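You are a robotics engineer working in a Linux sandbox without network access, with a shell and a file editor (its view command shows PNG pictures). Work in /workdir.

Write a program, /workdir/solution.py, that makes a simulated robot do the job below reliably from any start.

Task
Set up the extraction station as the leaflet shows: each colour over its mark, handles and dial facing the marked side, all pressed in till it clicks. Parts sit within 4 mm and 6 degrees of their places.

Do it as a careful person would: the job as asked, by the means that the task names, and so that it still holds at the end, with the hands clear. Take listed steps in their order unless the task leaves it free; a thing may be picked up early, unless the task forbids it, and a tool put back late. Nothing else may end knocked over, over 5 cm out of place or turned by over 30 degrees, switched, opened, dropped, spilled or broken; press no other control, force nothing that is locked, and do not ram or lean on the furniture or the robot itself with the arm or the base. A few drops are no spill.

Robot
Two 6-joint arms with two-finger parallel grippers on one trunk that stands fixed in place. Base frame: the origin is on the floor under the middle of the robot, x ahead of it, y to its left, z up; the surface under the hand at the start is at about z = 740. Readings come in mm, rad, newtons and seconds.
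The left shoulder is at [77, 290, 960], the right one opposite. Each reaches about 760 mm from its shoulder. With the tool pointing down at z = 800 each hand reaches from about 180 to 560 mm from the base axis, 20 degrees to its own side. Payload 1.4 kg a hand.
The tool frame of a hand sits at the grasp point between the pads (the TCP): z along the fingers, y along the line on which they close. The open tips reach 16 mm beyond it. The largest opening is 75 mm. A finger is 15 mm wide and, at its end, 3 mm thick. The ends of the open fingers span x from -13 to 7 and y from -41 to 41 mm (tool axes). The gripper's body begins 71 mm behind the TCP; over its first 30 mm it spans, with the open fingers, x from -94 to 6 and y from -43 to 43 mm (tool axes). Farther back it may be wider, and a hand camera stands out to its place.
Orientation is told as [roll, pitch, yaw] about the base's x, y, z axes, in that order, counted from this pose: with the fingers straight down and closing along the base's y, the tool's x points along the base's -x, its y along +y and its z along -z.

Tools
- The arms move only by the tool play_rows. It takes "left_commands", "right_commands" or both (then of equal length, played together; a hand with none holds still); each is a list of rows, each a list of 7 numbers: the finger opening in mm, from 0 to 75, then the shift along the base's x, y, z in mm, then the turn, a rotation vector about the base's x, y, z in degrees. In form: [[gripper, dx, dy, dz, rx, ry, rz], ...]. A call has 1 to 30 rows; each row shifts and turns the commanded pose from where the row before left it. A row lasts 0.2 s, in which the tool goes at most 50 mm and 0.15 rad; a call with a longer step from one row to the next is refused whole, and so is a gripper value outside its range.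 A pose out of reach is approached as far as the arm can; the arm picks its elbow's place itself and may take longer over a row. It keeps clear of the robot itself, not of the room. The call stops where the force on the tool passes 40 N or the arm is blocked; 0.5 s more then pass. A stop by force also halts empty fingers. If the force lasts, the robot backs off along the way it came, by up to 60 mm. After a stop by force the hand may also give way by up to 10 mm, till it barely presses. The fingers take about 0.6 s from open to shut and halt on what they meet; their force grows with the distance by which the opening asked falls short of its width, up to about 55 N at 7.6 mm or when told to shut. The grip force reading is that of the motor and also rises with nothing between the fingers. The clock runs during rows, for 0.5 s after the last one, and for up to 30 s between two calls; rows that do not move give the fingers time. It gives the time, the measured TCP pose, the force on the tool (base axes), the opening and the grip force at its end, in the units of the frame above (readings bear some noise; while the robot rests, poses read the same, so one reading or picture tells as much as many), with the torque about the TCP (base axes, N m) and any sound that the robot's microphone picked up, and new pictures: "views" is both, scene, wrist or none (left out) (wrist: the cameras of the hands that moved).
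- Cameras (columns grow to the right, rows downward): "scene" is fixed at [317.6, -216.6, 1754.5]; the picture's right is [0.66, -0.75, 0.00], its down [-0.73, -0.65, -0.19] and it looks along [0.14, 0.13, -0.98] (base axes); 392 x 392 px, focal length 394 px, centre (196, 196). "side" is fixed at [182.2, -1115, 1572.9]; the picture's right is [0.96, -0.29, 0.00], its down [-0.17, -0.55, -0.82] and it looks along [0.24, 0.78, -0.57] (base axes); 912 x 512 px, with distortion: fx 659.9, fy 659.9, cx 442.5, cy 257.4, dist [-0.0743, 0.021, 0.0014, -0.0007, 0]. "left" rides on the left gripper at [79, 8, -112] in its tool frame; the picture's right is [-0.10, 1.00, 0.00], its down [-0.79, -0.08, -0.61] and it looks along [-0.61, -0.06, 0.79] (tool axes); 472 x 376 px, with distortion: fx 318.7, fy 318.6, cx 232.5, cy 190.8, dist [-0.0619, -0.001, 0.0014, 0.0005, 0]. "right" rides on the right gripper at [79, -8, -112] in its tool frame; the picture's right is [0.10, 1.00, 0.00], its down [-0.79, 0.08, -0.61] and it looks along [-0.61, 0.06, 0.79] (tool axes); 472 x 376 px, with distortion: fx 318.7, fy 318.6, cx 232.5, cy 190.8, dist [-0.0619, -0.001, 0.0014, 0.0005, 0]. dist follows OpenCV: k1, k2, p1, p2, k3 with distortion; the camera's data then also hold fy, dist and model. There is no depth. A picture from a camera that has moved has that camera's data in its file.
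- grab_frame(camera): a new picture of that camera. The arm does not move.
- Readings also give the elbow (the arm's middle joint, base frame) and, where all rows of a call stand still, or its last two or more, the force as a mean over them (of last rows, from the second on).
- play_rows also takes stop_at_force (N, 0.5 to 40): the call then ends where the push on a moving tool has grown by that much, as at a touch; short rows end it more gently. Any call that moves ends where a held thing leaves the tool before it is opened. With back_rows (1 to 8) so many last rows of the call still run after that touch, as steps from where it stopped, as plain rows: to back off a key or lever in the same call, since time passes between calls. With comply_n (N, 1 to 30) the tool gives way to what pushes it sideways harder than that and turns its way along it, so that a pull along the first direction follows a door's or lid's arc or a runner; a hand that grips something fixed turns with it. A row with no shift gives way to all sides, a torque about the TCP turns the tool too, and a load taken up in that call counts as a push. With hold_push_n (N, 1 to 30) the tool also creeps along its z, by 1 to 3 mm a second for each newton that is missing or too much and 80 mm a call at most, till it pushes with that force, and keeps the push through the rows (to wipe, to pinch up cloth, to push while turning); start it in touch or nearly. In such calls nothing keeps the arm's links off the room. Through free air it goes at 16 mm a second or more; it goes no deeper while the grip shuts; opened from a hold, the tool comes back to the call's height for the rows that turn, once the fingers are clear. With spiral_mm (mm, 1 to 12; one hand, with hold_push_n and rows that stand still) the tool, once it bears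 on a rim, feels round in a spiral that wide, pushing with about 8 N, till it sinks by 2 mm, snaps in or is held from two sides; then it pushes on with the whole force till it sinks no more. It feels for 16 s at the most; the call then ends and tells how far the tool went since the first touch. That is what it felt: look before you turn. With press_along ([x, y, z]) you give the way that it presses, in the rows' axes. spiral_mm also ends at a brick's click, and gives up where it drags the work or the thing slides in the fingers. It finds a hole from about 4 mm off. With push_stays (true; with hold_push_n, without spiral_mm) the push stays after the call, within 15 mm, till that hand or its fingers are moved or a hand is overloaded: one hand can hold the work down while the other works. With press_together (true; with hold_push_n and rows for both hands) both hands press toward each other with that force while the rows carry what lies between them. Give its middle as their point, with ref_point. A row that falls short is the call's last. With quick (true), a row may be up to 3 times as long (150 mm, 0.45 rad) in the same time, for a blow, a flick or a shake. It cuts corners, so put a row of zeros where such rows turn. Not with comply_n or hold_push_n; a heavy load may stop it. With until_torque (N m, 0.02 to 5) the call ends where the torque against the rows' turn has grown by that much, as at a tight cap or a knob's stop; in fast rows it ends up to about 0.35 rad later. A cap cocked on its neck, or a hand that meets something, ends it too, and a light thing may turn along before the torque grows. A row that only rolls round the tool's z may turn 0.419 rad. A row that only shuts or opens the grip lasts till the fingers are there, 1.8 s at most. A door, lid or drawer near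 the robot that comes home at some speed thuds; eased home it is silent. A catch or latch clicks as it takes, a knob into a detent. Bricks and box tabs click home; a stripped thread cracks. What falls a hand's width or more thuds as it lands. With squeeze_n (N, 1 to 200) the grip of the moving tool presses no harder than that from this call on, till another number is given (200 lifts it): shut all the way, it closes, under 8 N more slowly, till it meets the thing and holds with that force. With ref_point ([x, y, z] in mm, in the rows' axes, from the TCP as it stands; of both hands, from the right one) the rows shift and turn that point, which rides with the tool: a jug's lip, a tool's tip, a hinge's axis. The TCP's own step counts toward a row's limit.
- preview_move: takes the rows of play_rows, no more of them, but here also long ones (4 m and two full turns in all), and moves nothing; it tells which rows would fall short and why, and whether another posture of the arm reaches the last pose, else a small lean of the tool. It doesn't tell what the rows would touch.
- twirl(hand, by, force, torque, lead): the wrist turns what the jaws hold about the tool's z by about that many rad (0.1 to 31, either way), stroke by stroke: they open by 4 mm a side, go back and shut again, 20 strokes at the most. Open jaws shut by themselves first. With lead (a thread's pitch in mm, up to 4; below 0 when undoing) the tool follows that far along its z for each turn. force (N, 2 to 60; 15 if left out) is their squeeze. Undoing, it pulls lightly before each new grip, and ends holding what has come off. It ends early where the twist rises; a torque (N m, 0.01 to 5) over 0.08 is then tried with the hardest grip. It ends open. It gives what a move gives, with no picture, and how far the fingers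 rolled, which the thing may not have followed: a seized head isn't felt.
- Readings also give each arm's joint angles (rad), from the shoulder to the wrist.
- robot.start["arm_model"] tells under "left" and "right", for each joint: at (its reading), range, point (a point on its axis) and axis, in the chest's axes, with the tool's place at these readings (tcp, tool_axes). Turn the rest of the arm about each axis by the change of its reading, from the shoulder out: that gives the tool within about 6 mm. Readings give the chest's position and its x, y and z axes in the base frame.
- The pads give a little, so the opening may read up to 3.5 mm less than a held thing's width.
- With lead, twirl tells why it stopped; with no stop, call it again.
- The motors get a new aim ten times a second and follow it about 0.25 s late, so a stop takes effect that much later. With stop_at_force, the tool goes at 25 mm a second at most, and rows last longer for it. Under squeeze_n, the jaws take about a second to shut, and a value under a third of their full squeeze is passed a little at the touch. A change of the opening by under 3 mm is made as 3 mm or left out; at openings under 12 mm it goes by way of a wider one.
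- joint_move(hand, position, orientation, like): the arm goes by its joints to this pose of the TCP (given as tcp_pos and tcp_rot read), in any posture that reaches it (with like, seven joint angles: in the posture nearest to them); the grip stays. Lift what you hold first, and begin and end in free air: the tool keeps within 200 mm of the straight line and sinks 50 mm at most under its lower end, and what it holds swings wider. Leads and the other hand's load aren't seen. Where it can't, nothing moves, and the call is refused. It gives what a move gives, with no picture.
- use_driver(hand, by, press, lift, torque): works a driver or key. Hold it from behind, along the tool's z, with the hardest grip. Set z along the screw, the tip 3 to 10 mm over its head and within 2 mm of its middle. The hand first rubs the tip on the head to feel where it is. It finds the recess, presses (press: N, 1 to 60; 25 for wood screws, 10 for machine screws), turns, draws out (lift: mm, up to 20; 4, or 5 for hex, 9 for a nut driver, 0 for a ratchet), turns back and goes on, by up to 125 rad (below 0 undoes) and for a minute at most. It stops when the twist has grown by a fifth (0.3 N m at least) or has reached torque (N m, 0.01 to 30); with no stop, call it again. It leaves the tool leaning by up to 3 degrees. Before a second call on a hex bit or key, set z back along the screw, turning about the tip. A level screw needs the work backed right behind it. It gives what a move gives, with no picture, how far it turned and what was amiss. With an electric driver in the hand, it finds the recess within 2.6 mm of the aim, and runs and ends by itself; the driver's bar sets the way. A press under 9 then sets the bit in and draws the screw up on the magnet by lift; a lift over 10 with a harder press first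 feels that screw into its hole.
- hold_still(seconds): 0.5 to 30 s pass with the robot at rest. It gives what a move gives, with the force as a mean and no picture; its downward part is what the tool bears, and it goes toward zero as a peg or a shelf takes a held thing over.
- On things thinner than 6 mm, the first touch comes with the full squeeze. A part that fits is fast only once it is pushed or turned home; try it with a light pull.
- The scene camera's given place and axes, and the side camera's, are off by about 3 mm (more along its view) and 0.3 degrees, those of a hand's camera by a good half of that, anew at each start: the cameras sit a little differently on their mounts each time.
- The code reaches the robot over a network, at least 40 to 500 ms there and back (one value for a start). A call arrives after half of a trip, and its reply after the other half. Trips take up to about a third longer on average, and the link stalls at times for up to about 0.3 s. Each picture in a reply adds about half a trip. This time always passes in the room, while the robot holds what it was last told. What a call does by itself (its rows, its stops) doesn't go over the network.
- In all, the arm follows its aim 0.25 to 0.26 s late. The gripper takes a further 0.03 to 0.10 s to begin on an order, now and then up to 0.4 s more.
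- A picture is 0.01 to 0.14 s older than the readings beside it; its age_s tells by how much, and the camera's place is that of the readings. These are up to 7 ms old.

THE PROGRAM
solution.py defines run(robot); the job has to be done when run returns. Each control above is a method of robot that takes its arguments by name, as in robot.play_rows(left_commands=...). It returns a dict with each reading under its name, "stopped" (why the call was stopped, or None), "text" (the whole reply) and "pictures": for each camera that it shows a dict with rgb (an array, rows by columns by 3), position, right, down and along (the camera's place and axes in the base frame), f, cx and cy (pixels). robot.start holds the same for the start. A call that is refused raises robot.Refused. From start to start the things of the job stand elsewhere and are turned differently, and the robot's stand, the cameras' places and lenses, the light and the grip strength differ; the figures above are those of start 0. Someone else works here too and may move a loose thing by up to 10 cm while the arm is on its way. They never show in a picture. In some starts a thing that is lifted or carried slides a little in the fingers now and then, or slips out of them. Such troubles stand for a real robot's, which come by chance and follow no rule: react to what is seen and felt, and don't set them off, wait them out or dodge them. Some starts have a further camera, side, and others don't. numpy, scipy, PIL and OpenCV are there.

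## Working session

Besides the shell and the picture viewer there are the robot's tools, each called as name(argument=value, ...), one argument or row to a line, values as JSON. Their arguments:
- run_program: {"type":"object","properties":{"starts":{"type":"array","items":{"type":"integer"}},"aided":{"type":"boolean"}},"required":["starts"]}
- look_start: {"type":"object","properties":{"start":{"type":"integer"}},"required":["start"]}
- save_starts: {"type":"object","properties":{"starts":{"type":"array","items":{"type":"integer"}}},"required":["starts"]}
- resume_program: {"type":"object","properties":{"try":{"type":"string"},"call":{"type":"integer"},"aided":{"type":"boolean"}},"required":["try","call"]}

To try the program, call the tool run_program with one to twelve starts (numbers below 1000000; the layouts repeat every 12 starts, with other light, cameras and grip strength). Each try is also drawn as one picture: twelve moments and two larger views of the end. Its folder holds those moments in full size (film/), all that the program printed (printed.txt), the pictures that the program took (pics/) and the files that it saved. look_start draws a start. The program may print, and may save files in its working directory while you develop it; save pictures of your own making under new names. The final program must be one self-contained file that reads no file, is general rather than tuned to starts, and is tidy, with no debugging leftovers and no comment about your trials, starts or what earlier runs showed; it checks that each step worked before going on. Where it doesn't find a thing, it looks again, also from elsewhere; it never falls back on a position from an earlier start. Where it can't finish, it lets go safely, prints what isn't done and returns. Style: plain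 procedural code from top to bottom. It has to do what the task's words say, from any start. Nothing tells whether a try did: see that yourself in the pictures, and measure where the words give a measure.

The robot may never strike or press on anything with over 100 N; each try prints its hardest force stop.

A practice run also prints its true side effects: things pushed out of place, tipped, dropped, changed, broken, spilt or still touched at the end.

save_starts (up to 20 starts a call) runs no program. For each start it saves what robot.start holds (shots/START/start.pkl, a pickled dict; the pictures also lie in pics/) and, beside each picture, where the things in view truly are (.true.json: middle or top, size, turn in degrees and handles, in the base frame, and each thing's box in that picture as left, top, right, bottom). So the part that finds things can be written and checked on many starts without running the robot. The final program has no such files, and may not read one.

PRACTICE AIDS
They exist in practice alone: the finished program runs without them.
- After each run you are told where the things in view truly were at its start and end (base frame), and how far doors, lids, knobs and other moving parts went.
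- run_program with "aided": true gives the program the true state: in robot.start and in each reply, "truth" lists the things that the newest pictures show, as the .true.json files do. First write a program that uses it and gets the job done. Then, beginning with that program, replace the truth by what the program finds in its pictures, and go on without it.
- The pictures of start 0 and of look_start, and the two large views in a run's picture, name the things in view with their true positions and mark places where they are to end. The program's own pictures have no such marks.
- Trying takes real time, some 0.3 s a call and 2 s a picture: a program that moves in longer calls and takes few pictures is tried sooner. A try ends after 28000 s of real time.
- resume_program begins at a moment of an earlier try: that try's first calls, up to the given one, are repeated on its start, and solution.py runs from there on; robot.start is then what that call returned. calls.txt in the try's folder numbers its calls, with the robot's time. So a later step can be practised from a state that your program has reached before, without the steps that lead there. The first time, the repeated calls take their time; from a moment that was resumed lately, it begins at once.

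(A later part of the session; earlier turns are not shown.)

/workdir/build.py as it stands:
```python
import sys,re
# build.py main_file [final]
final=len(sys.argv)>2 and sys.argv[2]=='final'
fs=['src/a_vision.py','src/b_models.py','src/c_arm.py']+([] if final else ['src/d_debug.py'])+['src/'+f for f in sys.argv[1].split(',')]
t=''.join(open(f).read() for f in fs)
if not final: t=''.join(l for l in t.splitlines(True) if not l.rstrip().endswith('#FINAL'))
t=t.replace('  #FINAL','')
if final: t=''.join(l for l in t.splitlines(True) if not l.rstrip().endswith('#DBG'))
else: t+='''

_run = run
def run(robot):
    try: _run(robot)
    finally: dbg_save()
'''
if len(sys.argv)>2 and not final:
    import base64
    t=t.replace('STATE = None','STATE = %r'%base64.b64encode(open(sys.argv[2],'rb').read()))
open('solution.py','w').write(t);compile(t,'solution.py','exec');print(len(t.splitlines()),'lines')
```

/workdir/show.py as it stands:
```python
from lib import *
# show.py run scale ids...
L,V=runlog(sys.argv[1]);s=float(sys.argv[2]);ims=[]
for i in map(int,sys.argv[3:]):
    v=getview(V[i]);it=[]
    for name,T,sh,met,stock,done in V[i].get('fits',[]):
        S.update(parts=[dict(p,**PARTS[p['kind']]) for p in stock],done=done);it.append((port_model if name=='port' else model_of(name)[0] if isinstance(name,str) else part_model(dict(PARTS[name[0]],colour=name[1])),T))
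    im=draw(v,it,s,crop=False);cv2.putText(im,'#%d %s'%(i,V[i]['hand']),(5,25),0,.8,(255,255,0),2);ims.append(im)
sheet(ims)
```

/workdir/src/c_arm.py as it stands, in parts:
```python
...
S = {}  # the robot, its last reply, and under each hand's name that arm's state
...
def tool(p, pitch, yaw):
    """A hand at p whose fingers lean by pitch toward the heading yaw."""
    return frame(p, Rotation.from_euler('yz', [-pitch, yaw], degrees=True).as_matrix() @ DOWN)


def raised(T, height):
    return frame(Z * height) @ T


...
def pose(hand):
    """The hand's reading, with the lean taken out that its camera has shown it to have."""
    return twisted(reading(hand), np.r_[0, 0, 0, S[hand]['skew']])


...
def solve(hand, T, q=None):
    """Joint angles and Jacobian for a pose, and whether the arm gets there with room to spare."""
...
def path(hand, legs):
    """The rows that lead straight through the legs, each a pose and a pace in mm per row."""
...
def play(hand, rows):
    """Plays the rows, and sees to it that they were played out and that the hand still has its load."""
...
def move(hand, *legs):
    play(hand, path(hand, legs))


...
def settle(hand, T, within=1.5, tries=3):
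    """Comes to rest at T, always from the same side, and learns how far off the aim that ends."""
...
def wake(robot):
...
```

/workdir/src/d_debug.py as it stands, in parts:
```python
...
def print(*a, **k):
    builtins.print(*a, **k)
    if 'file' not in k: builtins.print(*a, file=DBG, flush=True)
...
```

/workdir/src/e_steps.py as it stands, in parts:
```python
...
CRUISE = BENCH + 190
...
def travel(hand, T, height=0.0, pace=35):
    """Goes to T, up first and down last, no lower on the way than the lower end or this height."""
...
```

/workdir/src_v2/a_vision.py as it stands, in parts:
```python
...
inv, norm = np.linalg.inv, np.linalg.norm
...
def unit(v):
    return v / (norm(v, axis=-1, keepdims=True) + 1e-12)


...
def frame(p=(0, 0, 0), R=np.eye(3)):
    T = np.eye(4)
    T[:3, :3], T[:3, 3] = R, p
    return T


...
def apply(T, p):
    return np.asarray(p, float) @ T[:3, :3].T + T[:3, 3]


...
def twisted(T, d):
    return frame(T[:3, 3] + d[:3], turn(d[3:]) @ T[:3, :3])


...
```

```bash
cd /workdir && cat > src/x_settle.py <<'EOF'


def run(robot):
    wake(robot)
    rng = np.random.default_rng(1)
    hand = 'left'
    T = raised(S['map']['top'] @ tool((-48, 0, 29 + 31), 30, 90), 30)
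    travel(hand, T, CRUISE)
    settle(hand, T)
    J = solve(hand, T)[1]
    arm = S[hand]
    arm['bias'] *= 0
    tip = apply(inv(T), T[:3, 3] - 31 * Z)
    rad = unit((T[:3, 3] - [77, 290, 0]) * [1, 1, 0])
    B = np.array([rad, np.cross(Z, rad), Z])
    def err(G): return B @ (apply(pose(hand), tip) - apply(G, tip))
    def dwell(n): return [[float(arm['opening'])] + [0.] * 6] * n
    rate = np.linalg.solve(J, [0, 0, -1, 0, 0, 0])
    print('rate', rate * 1e3)
    sign = np.where(np.abs(rate) > 1e-4, np.sign(rate), 1)
    def up(length, least): return twisted(T, -J @ (sign * np.maximum(np.abs(rate) * length, least)))
    big = np.array([.016, .035, .035, .035, .016, .016])
    def a(): move(hand, (up(20, .016), 25), (T, 7))
    def go(U, legs, after=0):
        rows = path(hand, [(U, 25)]) + dwell(2)
        real = globals()['pose']
        globals()['pose'] = lambda h: U
        rows += path(hand, legs)
        globals()['pose'] = real
        play(hand, rows + dwell(after))
    def f(): go(up(20, .016), [(T, 7)])
    def g(): go(up(25, big), [(T, 7)])
    def h(): go(up(25, big), [(T, 3)])
    def i(): go(up(25, big), [(T, 7)], 8)
    for fn in (a, f, g, h, i):
        res = []
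        for k in range(9):
            move(hand, (frame(rng.uniform(-4, 4, 3)) @ T, 10))
            fn()
            e1 = err(T)
            P = pose(hand)
            move(hand, (raised(P, -6), 5))
            res.append(np.r_[e1, err(raised(T, -6)) - e1])
        res = np.array(res)
        print(fn.__name__, 'mean', res.mean(0), 'sd', np.round(res.std(0), 2).tolist(), 'sd end', np.round((res[:, :3] + res[:, 3:]).std(0), 2).tolist())
EOF
python3 build.py e_steps.py,x_settle.py runs/022_start18/state_yellow_stopcock.pkl
```

```text
1350 lines
```

resume_program(
  try="022_start18",
  call=204,
)

```text
start 18: the program ran to its end; ended at 487 s after 139 calls; force stops 0; side effects: none; picture: runs/025_start18/film.png
truly, at the start (base frame, mm): vacuum tank middle [583.0, -127.0, 786.0], turned -89.0 degrees; collecting rack middle [456.0, -295.0, 780.0], turned -112.0 degrees; tank top middle [715.0, -328.0, 758.0], turned -100.0 degrees; red fraction tube middle [521.0, 85.0, 789.0], turned -98.0 degrees; yellow fraction tube middle [515.0, 41.0, 789.0], turned -98.0 degrees; blue fraction tube middle [527.0, 128.0, 789.0], turned -98.0 degrees; vacuum gauge middle [564.0, 79.0, 788.0], turned -98.0 degrees; red stopcock middle [423.0, 54.0, 775.0], turned -98.0 degrees; red sorbent cartridge middle [471.0, 47.0, 777.0], turned -98.0 degrees; yellow stopcock middle [435.0, 141.0, 775.0], turned -98.0 degrees; yellow sorbent cartridge middle [477.0, 91.0, 777.0], turned -98.0 degrees; blue stopcock middle [429.0, 97.0, 775.0], turned -98.0 degrees; blue sorbent cartridge middle [483.0, 134.0, 777.0], turned -98.0 degrees; cartridge stand middle [499.0, 88.0, 753.0], turned -98.0 degrees; knurled ring nut middle [540.0, 219.0, 765.0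], turned -90.0 degrees; stator middle [530.0, 297.0, 751.0], turned -90.0 degrees
truly, at the end (base frame, mm): vacuum tank middle [392.0, -113.0, 786.0], turned -158.0 degrees; collecting rack middle [399.0, -111.0, 786.0], turned -158.0 degrees; tank top middle [399.0, -110.0, 838.0], turned -158.0 degrees; blue fraction tube middle [355.0, -129.0, 787.0], turned -159.0 degrees; vacuum gauge middle [564.0, 79.0, 788.0], turned -98.0 degrees; red sorbent cartridge middle [471.0, 48.0, 777.0], turned -98.0 degrees; yellow stopcock middle [398.0, -106.0, 867.0], turned -158.0 degrees; yellow sorbent cartridge middle [477.0, 92.0, 777.0], turned -98.0 degrees; blue stopcock middle [353.0, -124.0, 867.0], turned -157.0 degrees; blue sorbent cartridge middle [483.0, 135.0, 777.0], turned -98.0 degrees; cartridge stand middle [499.0, 88.0, 753.0], turned -98.0 degrees; knurled ring nut middle [540.0, 219.0, 765.0], turned -90.0 degrees; stator middle [530.0, 297.0, 751.0], turned -90.0 degrees; trap column middle [608.0, 270.0, 747.0], turned -90.0 degrees; waste vial middle [665.0, 250.0, 764.0], turned -90.0 degrees
rate [ 0.  -0.4  4.6 -4.3 -0.   0. ]
a mean [-2.4 -2.8 -3.6 -2.2 -2.7 -3.1] sd [0.85, 1.05, 1.8, 0.95, 0.49, 1.52] sd end [1.51, 1.4, 1.7]
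f mean [-2.4 -2.5 -3.8 -2.2 -2.3 -1.7] sd [0.82, 0.38, 1.31, 0.66, 0.4, 1.0] sd end [1.22, 0.59, 2.08]
g mean [-2.8 -2.1 -4.1 -2.2 -1.7 -0.9] sd [0.76, 0.61, 1.43, 0.99, 0.43, 1.88] sd end [1.3, 0.81, 1.5]
h mean [-1.1 -2.4 -1.5 -1.2 -2.1 -1.3] sd [0.42, 0.72, 0.83, 0.57, 0.49, 1.33] sd end [0.82, 1.0, 1.48]
i mean [-1.5 -2.1 -4.3 -0.4 -1.7  0.2] sd [0.53, 0.56, 1.85, 1.07, 0.6, 1.76] sd end [1.28, 0.62, 1.47]
```

```bash
cd /workdir && f=runs/022_start16/printed.txt; n=$(grep -n "===== red_cartridge" $f | head -1 | cut -d: -f1); awk -v n=$n 'NR>=n' $f | sed -n 1,70p | cut -c1-170
```

```text
[225 519s] ===== red_cartridge calls so far 311
[226 524s]   see #86 stand [543.7  85.2 743.2] rpy [  3.3  -0.4 -81.7] 0.97 84
[226 524s] approach stand pitch 35.00 off [ 0.2  0.8 -2.1  0.7 -3.1 -0.4]
[227 527s] settle left [ 1.5 -0.1  3.5  0.3 -0.6  0.1] bias [ 4.5  0.   9.  -0.4 -1.  -0.2]
[228 528s]   at grasp [-1.8  2.4 -8.1]
[229 530s] grip gauge 38.40 [([603.0, 98.0, 789.0], -83.0, 3)]
[229 530s]   see #87 stand [536.7  81.9 746.9] rpy [ -0.6  -0.3 -82.4] 0.71 85
[229 530s]   see #87 ('gauge', 3) [603.   90.7 764.3] rpy [  0.2  -2.5 -80.8] 0.76 44
[229 530s]   held [ 0.3  1.6  6.8  0.3  2.2 -0.9] middle 0.03 0.63
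[231 537s]   see #88 ('gauge', 3) [264.7 -94.7 882.6] rpy [  -0.1    0.5 -160.5] 0.76 44
[231 537s]    follow [ 0.1  0.1 -0.   0.2 -0.1 -0.1] 38.40 [([275.0, -87.0, 902.0], -163.0, 5)]
[231 537s]   no tank in #88
[232 542s]   see #89 ('gauge', 3) [318.6 122.4 920.1] rpy [-26.2  -1.6 -98.2] 0.74 42
[232 542s]    follow [ 0.  -0.1  0.  -0.  -0.  -0.1] 38.40 [([334.0, 127.0, 944.0], -102.0, 25)]
[232 542s]   see #89 tank [ 405.8 -116.3  740.1] rpy [  -1.3   -1.  -158.7] 0.86 318
[232 542s]   see #89 port [ 405.8 -116.3  740.1] rpy [  -1.3   -1.  -158.7] 0.00 0
[233 548s]   see #90 ('gauge', 3) [ 308.9 -166.7  843.2] rpy [   1.9    0.8 -158.6] 0.76 44
[233 548s]    follow [ 0.1  0.1  0.  -0.  -0.2  0.1] 38.40 [([317.0, -158.0, 862.0], -161.0, 4)]
[233 548s]   no tank in #90
[234 555s]   see #91 ('gauge', 3) [318.3 122.6 921.2] rpy [-26.6  -1.5 -98.2] 0.74 43
[234 555s]    follow [-0.1 -0.2  0.  -0.1  0.2 -0. ] 38.40 [([333.0, 127.0, 946.0], -102.0, 27)]
[234 555s]   see #91 tank [ 411.9 -119.2  744.4] rpy [   0.     0.  -158.7] 0.85 314
[234 555s]   see #91 port [ 411.9 -119.2  744.4] rpy [   0.     0.  -158.7] 0.00 0
[234 555s]   hover off [ -35.3 -281.9 -113.3  -16.1  -22.9  -58.9]
Trouble with the gauge: the tank has been moved.
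[236 560s]   see #92 ('gauge', 3) [604.3  94.5 884. ] rpy [  0.6  -0.1 -81.7] 0.74 43
[236 560s]    follow [-0.2  0.2 -0.   0.   0.2  0.1] 38.40 [([600.0, 97.0, 899.0], -84.0, 2)]
[236 560s]   no stand in #92
[237 563s]   see #93 ('gauge', 3) [316.3 122.9 921. ] rpy [-27.1  -1.6 -98.9] 0.71 41
[237 563s]    follow [ 0.1 -0.2  0.  -0.1 -0.2 -0.1] 38.40 [([333.0, 128.0, 945.0], -102.0, 27)]
[237 563s]   no stand in #93
[238 566s]   see #94 ('gauge', 3) [413.4 133.3 906.8] rpy [-19.7  -2.1 -98.9] 0.74 43
[238 566s]    follow [ 0.2  0.   0.   0.  -0.3 -0.1] 38.40 [([424.0, 136.0, 933.0], -102.0, 20)]
[238 566s]   see #94 stand [539.9  92.3 744.5] rpy [  0.   -0.4 -81.4] 0.98 56
[239 571s]   see #95 ('gauge', 3) [605.9 104.2 805.1] rpy [  0.3  -0.1 -81.1] 0.72 42
[239 571s]    follow [-0.1  0.1 -0.   0.   0.2  0.1] 38.40 [([604.0, 107.0, 830.0], -84.0, 1)]
[239 571s]   no stand in #95
[240 576s]   see #96 ('gauge', 3) [316.  122.2 921.1] rpy [-27.1  -1.8 -98.8] 0.71 40
[240 576s]    follow [ 0.1 -0.1  0.  -0.1 -0.1 -0. ] 38.40 [([333.0, 128.0, 945.0], -102.0, 27)]
[240 576s]   no stand in #96
[241 579s]   see #97 ('gauge', 3) [414.1 132.5 909.2] rpy [-19.6  -2.  -99. ] 0.74 43
[241 579s]    follow [ 0.1  0.   0.   0.  -0.1 -0.1] 38.40 [([424.0, 135.0, 935.0], -102.0, 20)]
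[241 579s]   see #97 stand [539.6  93.3 744. ] rpy [  0.    0.  -81.4] 0.95 57
[241 579s]   hover off [ 173.8  -27.5 -129.     1.9  -19.7   17.7]
Trouble in backing off: the stand has been moved.
[242 582s]   see #98 ('gauge', 3) [282.3 -93.  882.8] rpy [  -0.4    0.6 -159.2] 0.76 44
[242 582s]    follow [ 0.   0.1 -0.  -0.  -0.1  0.1] 38.40 [([292.0, -85.0, 903.0], -161.0, 4)]
[242 582s]   no tank in #98
[243 588s]   see #99 ('gauge', 3) [318.6 122.7 920.1] rpy [-26.7  -1.6 -98.1] 0.72 42
[243 588s]    follow [-0.2 -0.1  0.   0.   0.3  0. ] 38.40 [([334.0, 127.0, 944.0], -102.0, 27)]
[243 588s]   see #99 tank [ 411.3 -118.1  743.2] rpy [  -0.4    0.  -158.7] 0.86 314
[243 588s]   see #99 port [ 411.3 -118.1  743.2] rpy [  -0.4    0.  -158.7] 0.00 0
[244 594s]   see #100 ('gauge', 3) [ 309.5 -167.1  843.2] rpy [   1.6    0.6 -158.8] 0.76 44
[244 594s]    follow [ 0.2  0.   0.  -0.1 -0.2 -0.1] 38.40 [([318.0, -159.0, 862.0], -161.0, 4)]
[244 594s]   no tank in #100
[245 600s]   see #101 ('gauge', 3) [317.9 123.6 921.1] rpy [-27.   -1.8 -98.5] 0.71 41
[245 600s]    follow [-0.1 -0.3  0.  -0.2  0.1 -0.1] 38.40 [([333.0, 127.0, 945.0], -102.0, 27)]
[245 600s]   see #101 tank [ 411.6 -119.2  744.7] rpy [  -0.    -0.1 -158.7] 0.85 312
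[245 600s]   see #101 port [ 411.6 -119.2  744.7] rpy [  -0.    -0.1 -158.7] 0.00 0
[245 600s]   hover off [ -36.1 -282.  -112.4  -16.   -23.   -58.6]
Trouble with the gauge: the tank has been moved.
[247 605s]   see #102 ('gauge', 3) [606.6 103.3 881.5] rpy [ -0.1  -0.3 -81.4] 0.73 42
[247 605s]    follow [-0.   0.1 -0.   0.   0.   0. ] 38.40 [([602.0, 106.0, 900.0], -84.0, 2)]
[247 605s]   no stand in #102
[248 609s]   see #103 ('gauge', 3) [317.4 122.3 921.4] rpy [-27.3  -1.9 -98.8] 0.71 41
[248 609s]    follow [ 0.  -0.1 -0.  -0.1  0.  -0. ] 38.40 [([334.0, 128.0, 945.0], -102.0, 27)]
[248 609s]   no stand in #103
[249 612s]   see #104 ('gauge', 3) [413.5 131.5 906.8] rpy [-20.2  -2.2 -98.9] 0.71 41
[249 612s]    follow [ 0.2  0.   0.   0.1 -0.2 -0. ] 38.40 [([425.0, 134.0, 934.0], -102.0, 21)]
[249 612s]   see #104 stand [539.8  92.  744.6] rpy [  0.1  -0.4 -81.4] 0.97 49
```

```bash
cd /workdir && OMP_NUM_THREADS=1 python3 show.py 22s16 2 88 89 90 92 94 95
```

```text
(no output)
```

View /workdir/v/a.png

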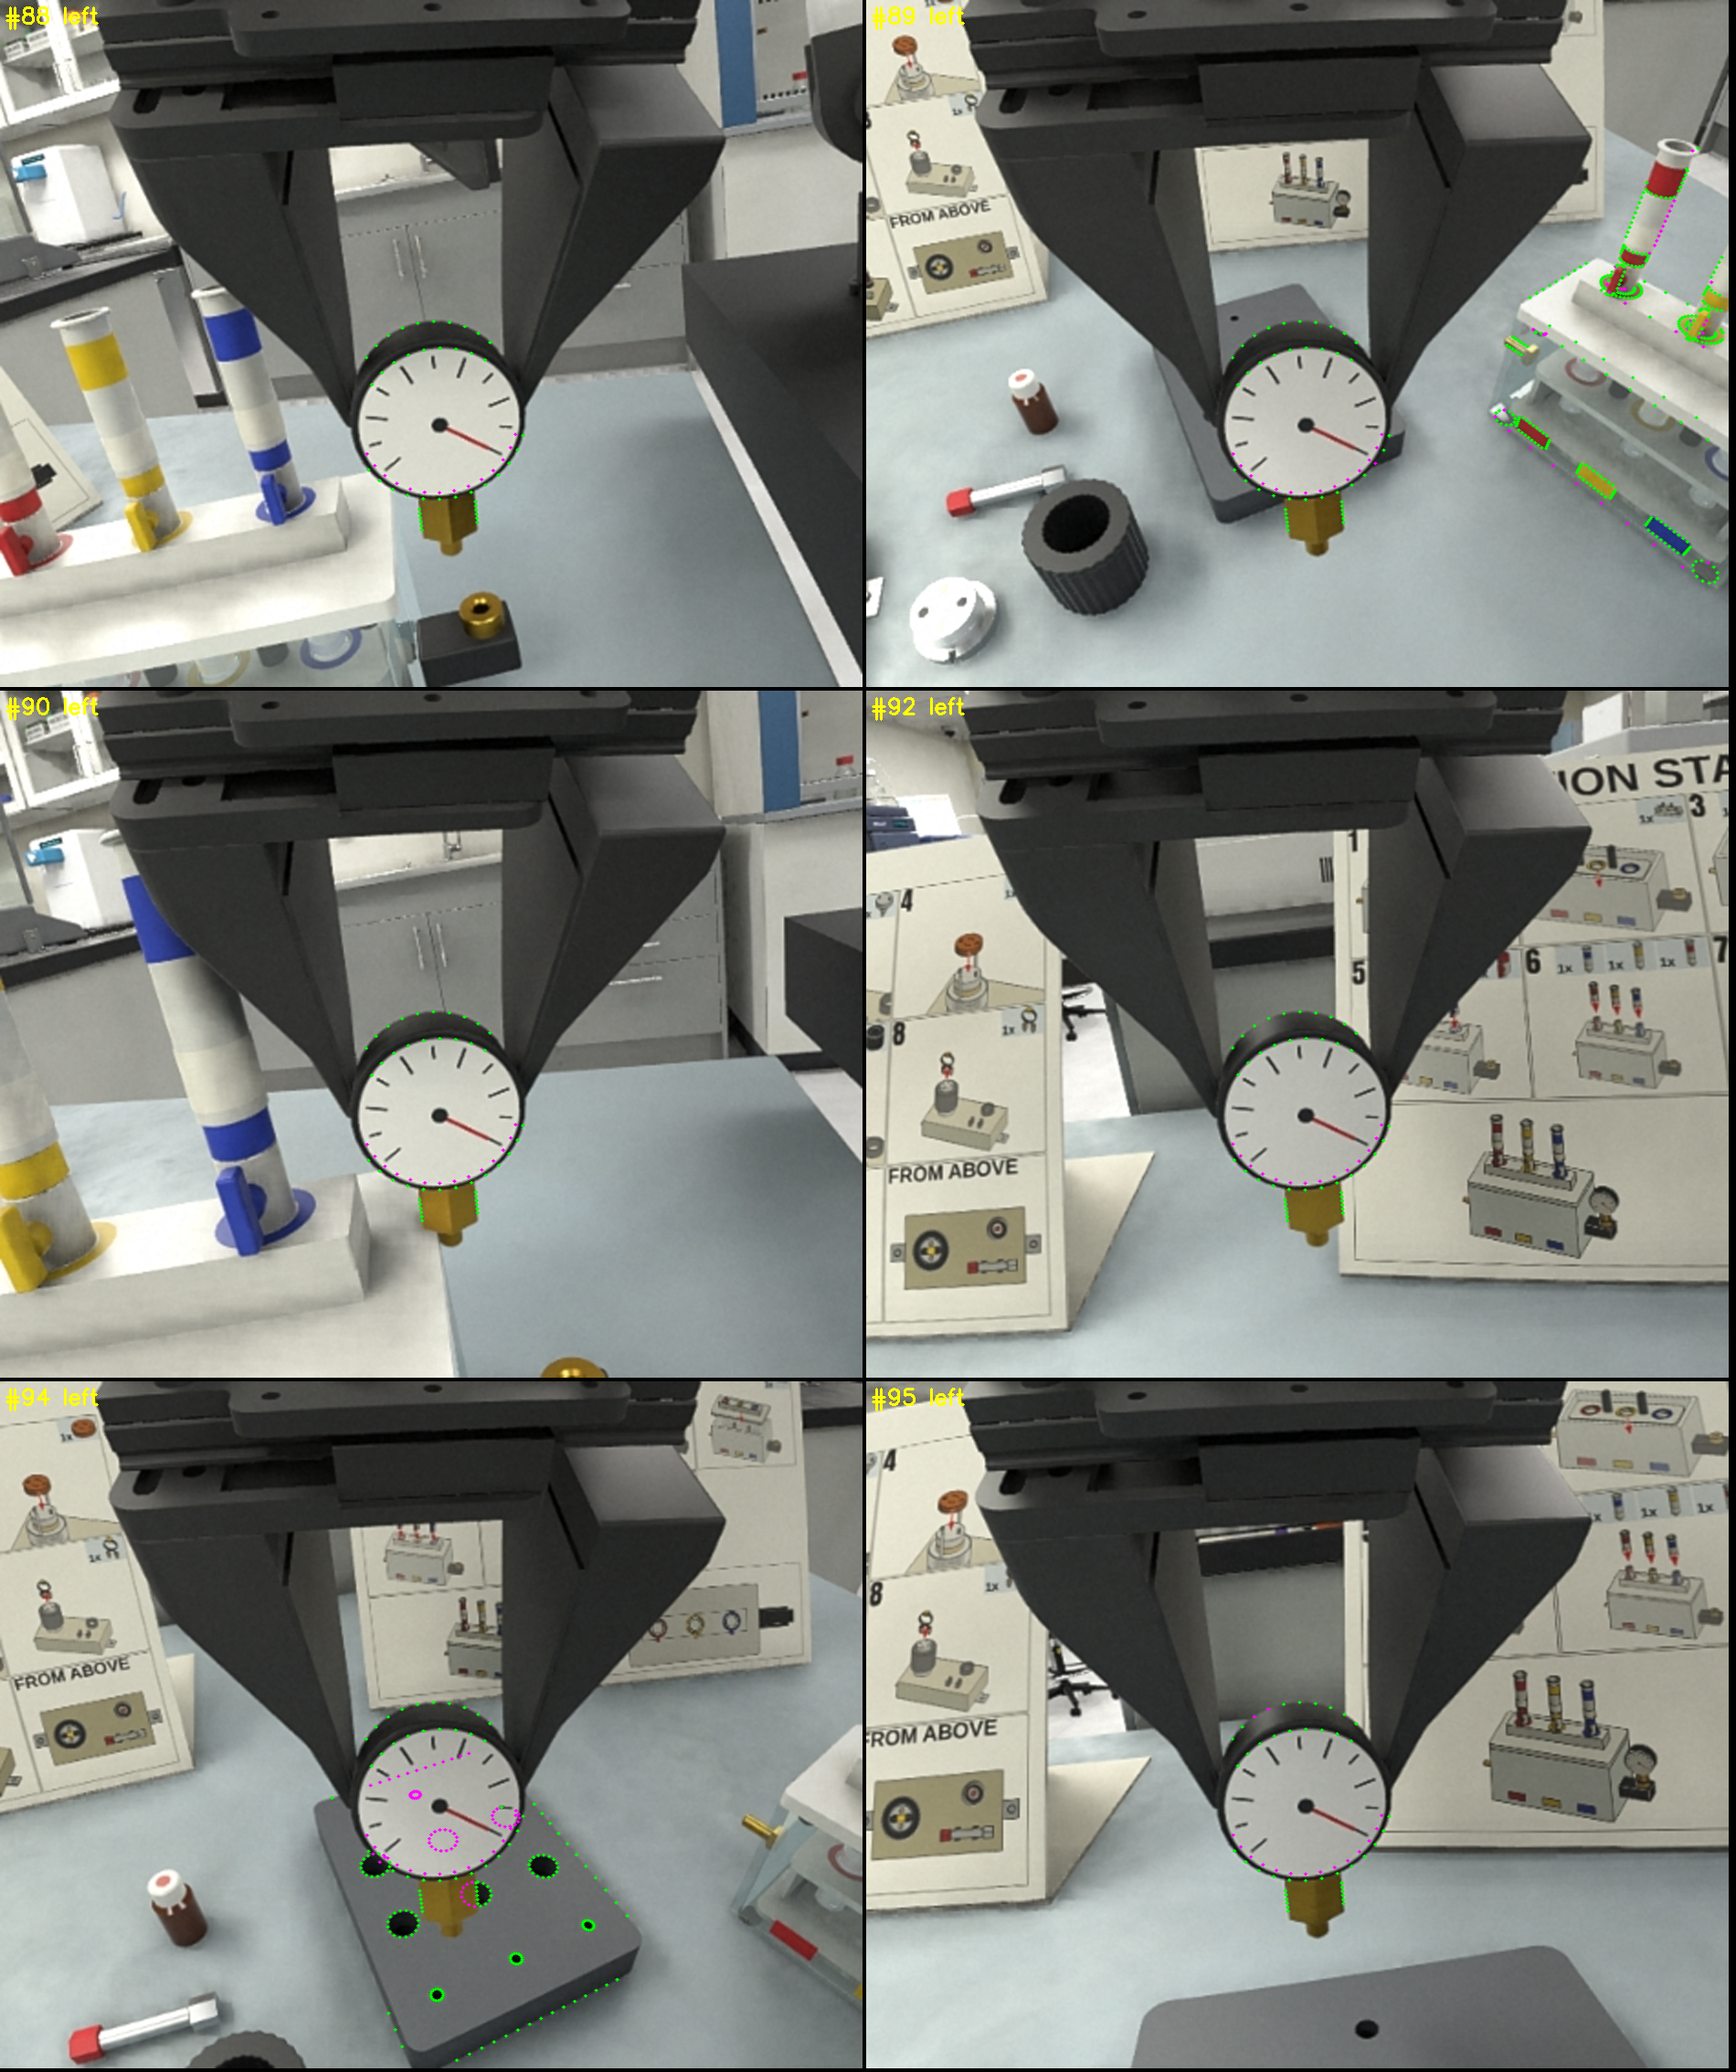

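```bash
cd /workdir && for s in 12 13 9; do f=runs/022_start$s/printed.txt; n=$(grep -n "===== red_cartridge" $f | head -1 | cut -d: -f1); echo "--- $s"; awk -v n=$n 'NR>n' $f | grep -v "follow\|('gauge'" | cut -c1-200 | sed -n 1,45p; done; cat tr.py
```

```text
--- 12
[227 419s]   see #81 stand [526.9  95.4 737.5] rpy [  1.9  -0.6 -95.5] 0.93 80
[227 419s] approach stand pitch 30.00 off [-1.4 -4.9 -4.4 -0.2 -1.7 -0.4]
[228 420s]   see #82 stand [523.2  94.4 740.9] rpy [  0.1  -0.  -95.8] 0.95 84
[228 420s] approach stand pitch 30.00 off [ 0.6 -5.4  5.4  0.  -1.3 -0.4]
[229 421s]   see #83 stand [522.5  94.8 740.3] rpy [ -0.1  -0.  -95.8] 0.93 81
[229 421s] approach stand pitch 30.00 off [ 0.7 -1.3  1.5  0.2 -0.8 -0.2]
[230 423s] settle left [-1.3 -1.1 -2.5  0.6 -0.5  0.1] bias [ 1.1  1.7 -1.9 -0.3 -0.7 -0.3]
[231 424s]   at grasp [ 2.3 -0.3  3.8]
[232 426s] grip gauge 38.70 [([588.0, 86.0, 788.0], -97.0, 0)]
[232 426s]   see #84 stand [523.2  94.5 739.5] rpy [ -0.6  -0.1 -95.9] 0.90 116
[232 426s]   held [-0.  -3.1 -2.7  0.4  0.1  0.1] middle -0.05 0.86
[234 432s]   see #85 tank [389.6 -76.7 737.3] rpy [  -2.3   -1.4 -153.7] 0.77 330
[234 432s]   see #85 port [389.6 -76.9 737.1] rpy [  -2.3   -1.4 -153.7] 0.96 47
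[235 435s]   see #86 tank [396.1 -82.6 743.5] rpy [   0.2   -0.  -153.8] 0.71 118
[235 435s]   see #86 port [396.  -82.8 743.4] rpy [   0.2    0.  -153.8] 0.97 33
[235 435s]   hover off [  1.8  -2.6 -16.9  -1.3   0.3  -0.3]
[236 437s] settle left [ 2.7 -2.7  2.4 -0.7  0.5 -0.2] bias [ 3.2 -0.5  0.  -0.8 -0.3 -0.5]
[236 437s]   see #87 tank [394.  -82.9 743.8] rpy [   0.1   -0.  -153.7] 0.64 72
[236 437s]   see #87 port [393.9 -83.  743.8] rpy [   0.1   -0.  -153.7] 1.00 12
[236 437s]   hover off [ 0.9 -3.2  2.9 -0.7  0.6 -0.1]
[237 439s] settle left [ 1.8  0.1  0.  -0.2 -0.1  0. ] bias [ 4.7 -0.4  0.  -1.  -0.3 -0.4]
[238 440s] settle left [-2.5 -0.1 -1.9  0.1  0.2 -0. ] bias [ 2.7 -0.5 -1.5 -0.9 -0.2 -0.4]
[239 442s] settle left [-0.1 -0.1  1.9  0.  -0.2  0.1] bias [ 2.6 -0.6  0.  -0.9 -0.3 -0.3]
[240 443s]   entry [ 0.1 -0.4  2.3 -0.1 -0.2  0.1] [([293.0, -137.0, 817.0], -155.0, 0)]
[241 444s]   push 5 [-0.9  0.4 -0.2  0.5 -0.5  0.3] [([293.0, -137.0, 815.0], -155.0, 1)] [([388.0, -93.0, 786.0], -155.0, 0)] [0.8, 1.6, 6.9]
[242 446s]   push 10 [-0.5  0.8 -1.7  0.9 -0.4  0.4] [([293.0, -137.0, 815.0], -155.0, 0)] [([388.0, -93.0, 786.0], -155.0, 0)] [-1.4, 2.6, 12.9]
[243 447s]   push 13 [ 0.2  1.4 -2.9  1.3 -0.2  0.6] [([293.0, -137.0, 814.0], -155.0, 1)] [([388.0, -93.0, 786.0], -155.0, 0)] [-3.3, 5.6, 18.0]
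[244 448s]    ! None ['heard: snap']
[244 448s]   push 16 [ 1.   1.9 -4.3  1.7 -0.3  0.7] [([293.0, -137.0, 814.0], -155.0, 1)] [([388.0, -93.0, 786.0], -155.0, 0)] [-2.7, 3.1, 23.9]
[247 454s]   no tank in #88
[248 460s]   see #89 tank [408.2 -79.3 744.4] rpy [   0.6    0.4 -156.5] 0.80 351
[248 460s]   see #89 port [409.1 -79.4 744.4] rpy [   0.6    0.4 -156.5] 0.75 6
[248 460s]   sits gauge [0. 0. 0. 0. 0. 0.] 0.00 [([289.0, -124.0, 814.0], -159.0, 0)] [([387.0, -87.0, 786.0], -159.0, 0)]
[248 460s]   NOT SEEN SITTING
[248 460s] ===== gauge calls so far 338
The station is set up.
--- 13
[241 442s]   see #87 stand [467.5 100.6 736.2] rpy [  1.7  -0.3 -89.6] 0.89 84
[241 442s] approach stand pitch 20.00 off [-1.4 -9.6 -3.4  0.5 -0.8  0.3]
[242 443s]   see #88 stand [462.9  98.4 737.9] rpy [  0.1  -0.1 -90. ] 0.90 86
[242 443s] approach stand pitch 20.00 off [-0.9 -6.2  1.5  0.2 -0.4 -0.5]
[243 444s]   see #89 stand [462.8  98.8 737.8] rpy [  0.   -0.  -89.9] 0.90 86
[243 444s] approach stand pitch 20.00 off [-1.   1.3  1.7  0.4  0.1  0.3]
[244 445s] settle left [-1.7 -0.1 -2.1  0.4  0.4  0.1] bias [-0.7  2.   1.1 -0.  -0.1 -0.1]
[245 447s]   at grasp [1.4 1.  0.7]
[246 448s] grip gauge 38.90 [([529.0, 98.0, 789.0], -94.0, 1)]
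[246 448s]   see #90 stand [463.   99.1 738.2] rpy [ -0.6   0.1 -90.2] 0.81 98
[246 448s]   held [ 0.  -2.1 -1.2  0.6 -1.2 -0.6] middle 0.01 -0.07
[248 454s]   no tank in #91
[249 458s]   see #92 tank [414.4 -84.2 737.5] rpy [  -1.2    0.1 -156.7] 0.78 352
[249 458s]   see #92 port [414.4 -84.2 737.5] rpy [  -1.2    0.1 -156.7] 0.00 0
[250 463s]   no tank in #93
[251 470s]   see #94 tank [416.8 -88.9 742. ] rpy [  -0.     0.1 -156.7] 0.81 335
[251 470s]   see #94 port [416.8 -88.9 742. ] rpy [  -0.     0.1 -156.7] 0.00 0
[251 470s]   hover off [ -26.1 -252.7 -114.9   -9.8   -9.7  -56.5]
Trouble with the gauge: the tank has been moved.
[253 473s]   no stand in #95
[254 477s]   no stand in #96
[255 479s]   see #97 stand [465.9 108.2 737.8] rpy [ -0.1  -0.8 -89.8] 0.85 90
[256 482s]   no stand in #98
[257 486s]   see #99 stand [465.  118.6 740.1] rpy [ -0.1   0.7 -90.3] 0.88 70
[257 486s]   hover off [ 194.4   -4.8 -144.    -1.8  -12.3    9.9]
Trouble in backing off: the stand has been moved.
[258 489s]   see #100 tank [404.1 -84.3 742.2] rpy [   0.2   -0.  -156.9] 0.81 312
[258 489s]   see #100 port [404.2 -84.4 742.2] rpy [   0.2   -0.  -156.9] 0.89 16
[259 492s]   see #101 tank [400.1 -85.6 742.4] rpy [   0.2    0.2 -156.8] 0.74 119
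[259 492s]   see #101 port [400.1 -85.7 742.3] rpy [   0.2    0.2 -156.8] 1.00 30
[259 492s]   hover off [ -0.1  -1.  -20.3  -0.4  -0.4   0. ]
[260 494s] settle left [ 1.9 -2.1  2.1 -0.6 -0.  -0. ] bias [ 0.8  0.2  2.8 -0.5 -0.1 -0.1]
[260 494s]   see #102 tank [398.4 -85.6 741.9] rpy [  -0.2   -0.1 -156.6] 0.66 69
[260 494s]   see #102 port [398.4 -85.6 741.9] rpy [  -0.2   -0.1 -156.6] 1.00 12
[260 494s]   hover off [ 1.2 -2.8  2.4 -0.5  0.2  0.1]
[261 495s] settle left [ 2.7  0.4 -0.8  0.2 -0.1  0. ] bias [ 2.9  0.6  2.1 -0.3 -0.2 -0.1]
[262 496s] settle left [ 0.8  0.6 -0.   0.2 -0.2  0.1] bias [ 3.5  1.1  2.1 -0.2 -0.4 -0. ]
[263 498s] settle left [-0.4  0.8 -1.2  0.1 -0.   0.1] bias [ 3.2  1.8  1.1 -0.1 -0.4  0.1]
[264 499s]   entry [-0.5  0.3  1.2  0.1 -0.1  0. ] [([293.0, -139.0, 815.0], -161.0, 0)]
[265 500s]   push 5 [-0.4  0.7  0.5  0.4 -0.1  0.1] [([293.0, -139.0, 815.0], -161.0, 0)] [([392.0, -103.0, 786.0], -160.0, 0)] [-2.6, 5.0, 5.7]
[266 501s]   push 10 [-0.1  1.3 -0.3  0.7 -0.1  0.1] [([293.0, -139.0, 815.0], -161.0, 0)] [([392.0, -103.0, 786.0], -160.0, 0)] [-3.9, 5.4, 12.8]
[267 502s]   push 13 [ 0.6  1.5 -0.8  0.9  0.   0.3] [([293.0, -139.0, 815.0], -161.0, 1)] [([392.0, -103.0, 786.0], -160.0, 0)] [-1.2, 1.6, 16.5]
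[268 503s]    ! None ['heard: snap']
[268 503s]   push 16 [-0.3  1.5 -1.8  1.7  0.   0.3] [([293.0, -139.0, 814.0], -160.0, 1)] [([392.0, -103.0, 786.0], -160.0, 0)] [-3.5, 4.8, 19.3]
[271 509s]   no tank in #103
--- 9
[216 428s]   see #83 stand [517.7  99.9 740.7] rpy [  1.    0.8 -85.4] 0.88 78
[216 428s] approach stand pitch 25.00 off [-1.5  5.  -1.8  1.2 -0.4  0. ]
[217 430s] settle left [ 3.1  1.1  8.2 -0.  -0.8  0.3] bias [ 3.6  1.   6.9 -0.3 -1.1 -0.1]
[218 432s] settle left [-1.5  1.  -4.3  0.3  0.5 -0.2] bias [ 2.3  1.8  3.5 -0.1 -0.7 -0.3]
[219 434s]   at grasp [ 0.5  0.  -4.4]
[220 435s] grip gauge 38.60 [([582.0, 106.0, 789.0], -84.0, 3)]
[220 435s]   see #84 stand [514.5  96.4 741.6] rpy [ -0.4  -0.4 -85.8] 0.62 74
[220 435s]   held [0.3 1.4 4.5 1.9 2.7 0.4] middle 0.07 1.65
[222 441s]   no tank in #85
[223 446s]   see #86 tank [ 390.  -100.3  743.4] rpy [   0.1   -0.9 -153. ] 0.78 294
[223 446s]   see #86 port [ 390.  -100.3  743.4] rpy [   0.1   -0.9 -153. ] 0.00 0
[224 452s]   see #87 tank [ 392.8 -105.6  741.8] rpy [  -0.3   -1.3 -154.5] 0.64 119
[224 452s]   see #87 port [ 393.1 -105.4  741.7] rpy [  -0.3   -1.3 -154.5] 0.90 26
[224 452s]   hover off [  3.   -5.9 -22.2  -0.9   1.5  -1.2]
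[225 454s] settle left [-0.7 -3.  -3.3 -0.6  0.4 -0.2] bias [ 1.8 -0.6  0.9 -0.6 -0.4 -0.5]
[225 454s]   see #88 tank [ 395.2 -105.   744.9] rpy [   0.1    0.  -154.5] 0.61 81
[225 454s]   see #88 port [ 395.2 -105.   744.9] rpy [   0.1    0.  -154.5] 1.00 9
[225 454s]   hover off [-1.8 -2.9 -2.6 -0.7  0.3 -0.3]
[226 455s] settle left [-0.2  0.1 -1.4  0.1  0.   0.1] bias [ 1.6 -0.5 -0.3 -0.5 -0.4 -0.4]
[227 457s]   entry [-0.3  0.4  1.5 -0.   0.  -0.1] [([300.0, -145.0, 815.0], -152.0, 1)]
[228 458s]   push 5 [-1.   0.9  0.   0.4  0.1 -0.1] [([300.0, -145.0, 815.0], -152.0, 1)] [([392.0, -96.0, 786.0], -152.0, 0)] [-4.0, 7.5, 6.7]
[229 460s]   push 10 [-1.8  0.9 -1.8  0.7  0.2  0.1] [([300.0, -145.0, 815.0], -152.0, 1)] [([392.0, -96.0, 786.0], -152.0, 0)] [-1.8, 5.8, 13.0]
[230 461s]    ! None ['heard: snap']
[230 461s]   push 13 [-2.1  1.1 -3.8  1.2  0.4  0. ] [([299.0, -145.0, 813.0], -152.0, 0)] [([392.0, -96.0, 786.0], -152.0, 0)] [-1.2, 3.2, 17.9]
[233 467s]   no tank in #89
[234 473s]   see #90 tank [397.4 -97.3 743.5] rpy [   0.7    0.3 -153.3] 0.76 298
[234 473s]   see #90 port [397.4 -97.3 743.5] rpy [   0.7    0.3 -153.3] 0.00 0
[234 473s]   sits gauge [0. 0. 0. 0. 0. 0.] 0.00 [([300.0, -145.0, 814.0], -152.0, 0)] [([392.0, -96.0, 786.0], -152.0, 0)]
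[234 473s]   NOT SEEN SITTING
[234 473s] ===== gauge calls so far 325
The station is set up.
from lib import *
# tr.py run name... : truth of things over the calls
L,V=runlog(sys.argv[1]);last=None
for i,l in enumerate(L):
    r=l['reply'];t=[(x['name'][:9],x['centre'],x['yaw'],x['tilt']) for x in r.get('truth',[]) if any(n in x['name'] for n in sys.argv[2:])]
    if t!=last: print(i+1,'%.0fs'%r['time_s'],r['left_tcp_pos'],r['left_width'],t)
    last=t
```

```bash
cd /workdir && OMP_NUM_THREADS=1 python3 tr.py 22s12 "vacuum tank" | tail -6; OMP_NUM_THREADS=1 python3 tr.py 22s13 "vacuum tank" | tail -6;  OMP_NUM_THREADS=1 python3 show.py 22s12 2 85 86 87 88
```

```text
26 47s [309.6, 188.9, 973.1] 75.0 [('vacuum ta', [388.0, -92.0, 786.0], -155.0, 0)]
116 224s [317.3, 108.2, 977.9] 74.8 [('vacuum ta', [388.0, -93.0, 786.0], -155.0, 0)]
117 225s [317.3, 108.2, 977.9] 74.8 [('vacuum ta', [388.0, -92.0, 786.0], -155.0, 0)]
118 226s [317.3, 108.2, 977.9] 74.8 [('vacuum ta', [388.0, -93.0, 786.0], -155.0, 0)]
246 452s [290.5, -129.6, 828.1] 45.5 [('vacuum ta', [388.0, -92.0, 786.0], -155.0, 0)]
247 454s [295.2, -128.9, 872.1] 45.6 [('vacuum ta', [387.0, -87.0, 786.0], -159.0, 0)]
11 23s [310.6, 190.1, 974.3] 74.9 [('vacuum ta', [391.0, -106.0, 808.0], -160.0, 3)]
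12 25s [310.5, 190.1, 974.2] 74.9 [('vacuum ta', [392.0, -103.0, 788.0], -160.0, 1)]
13 26s [310.5, 190.2, 974.2] 74.9 [('vacuum ta', [392.0, -103.0, 787.0], -160.0, 1)]
15 29s [310.4, 190.3, 974.2] 74.9 [('vacuum ta', [392.0, -103.0, 786.0], -160.0, 0)]
270 507s [293.1, -128.5, 828.7] 45.6 [('vacuum ta', [391.0, -103.0, 786.0], -161.0, 0)]
271 509s [297.3, -126.3, 872.3] 45.6 [('vacuum ta', [390.0, -99.0, 786.0], -163.0, 0)]
```

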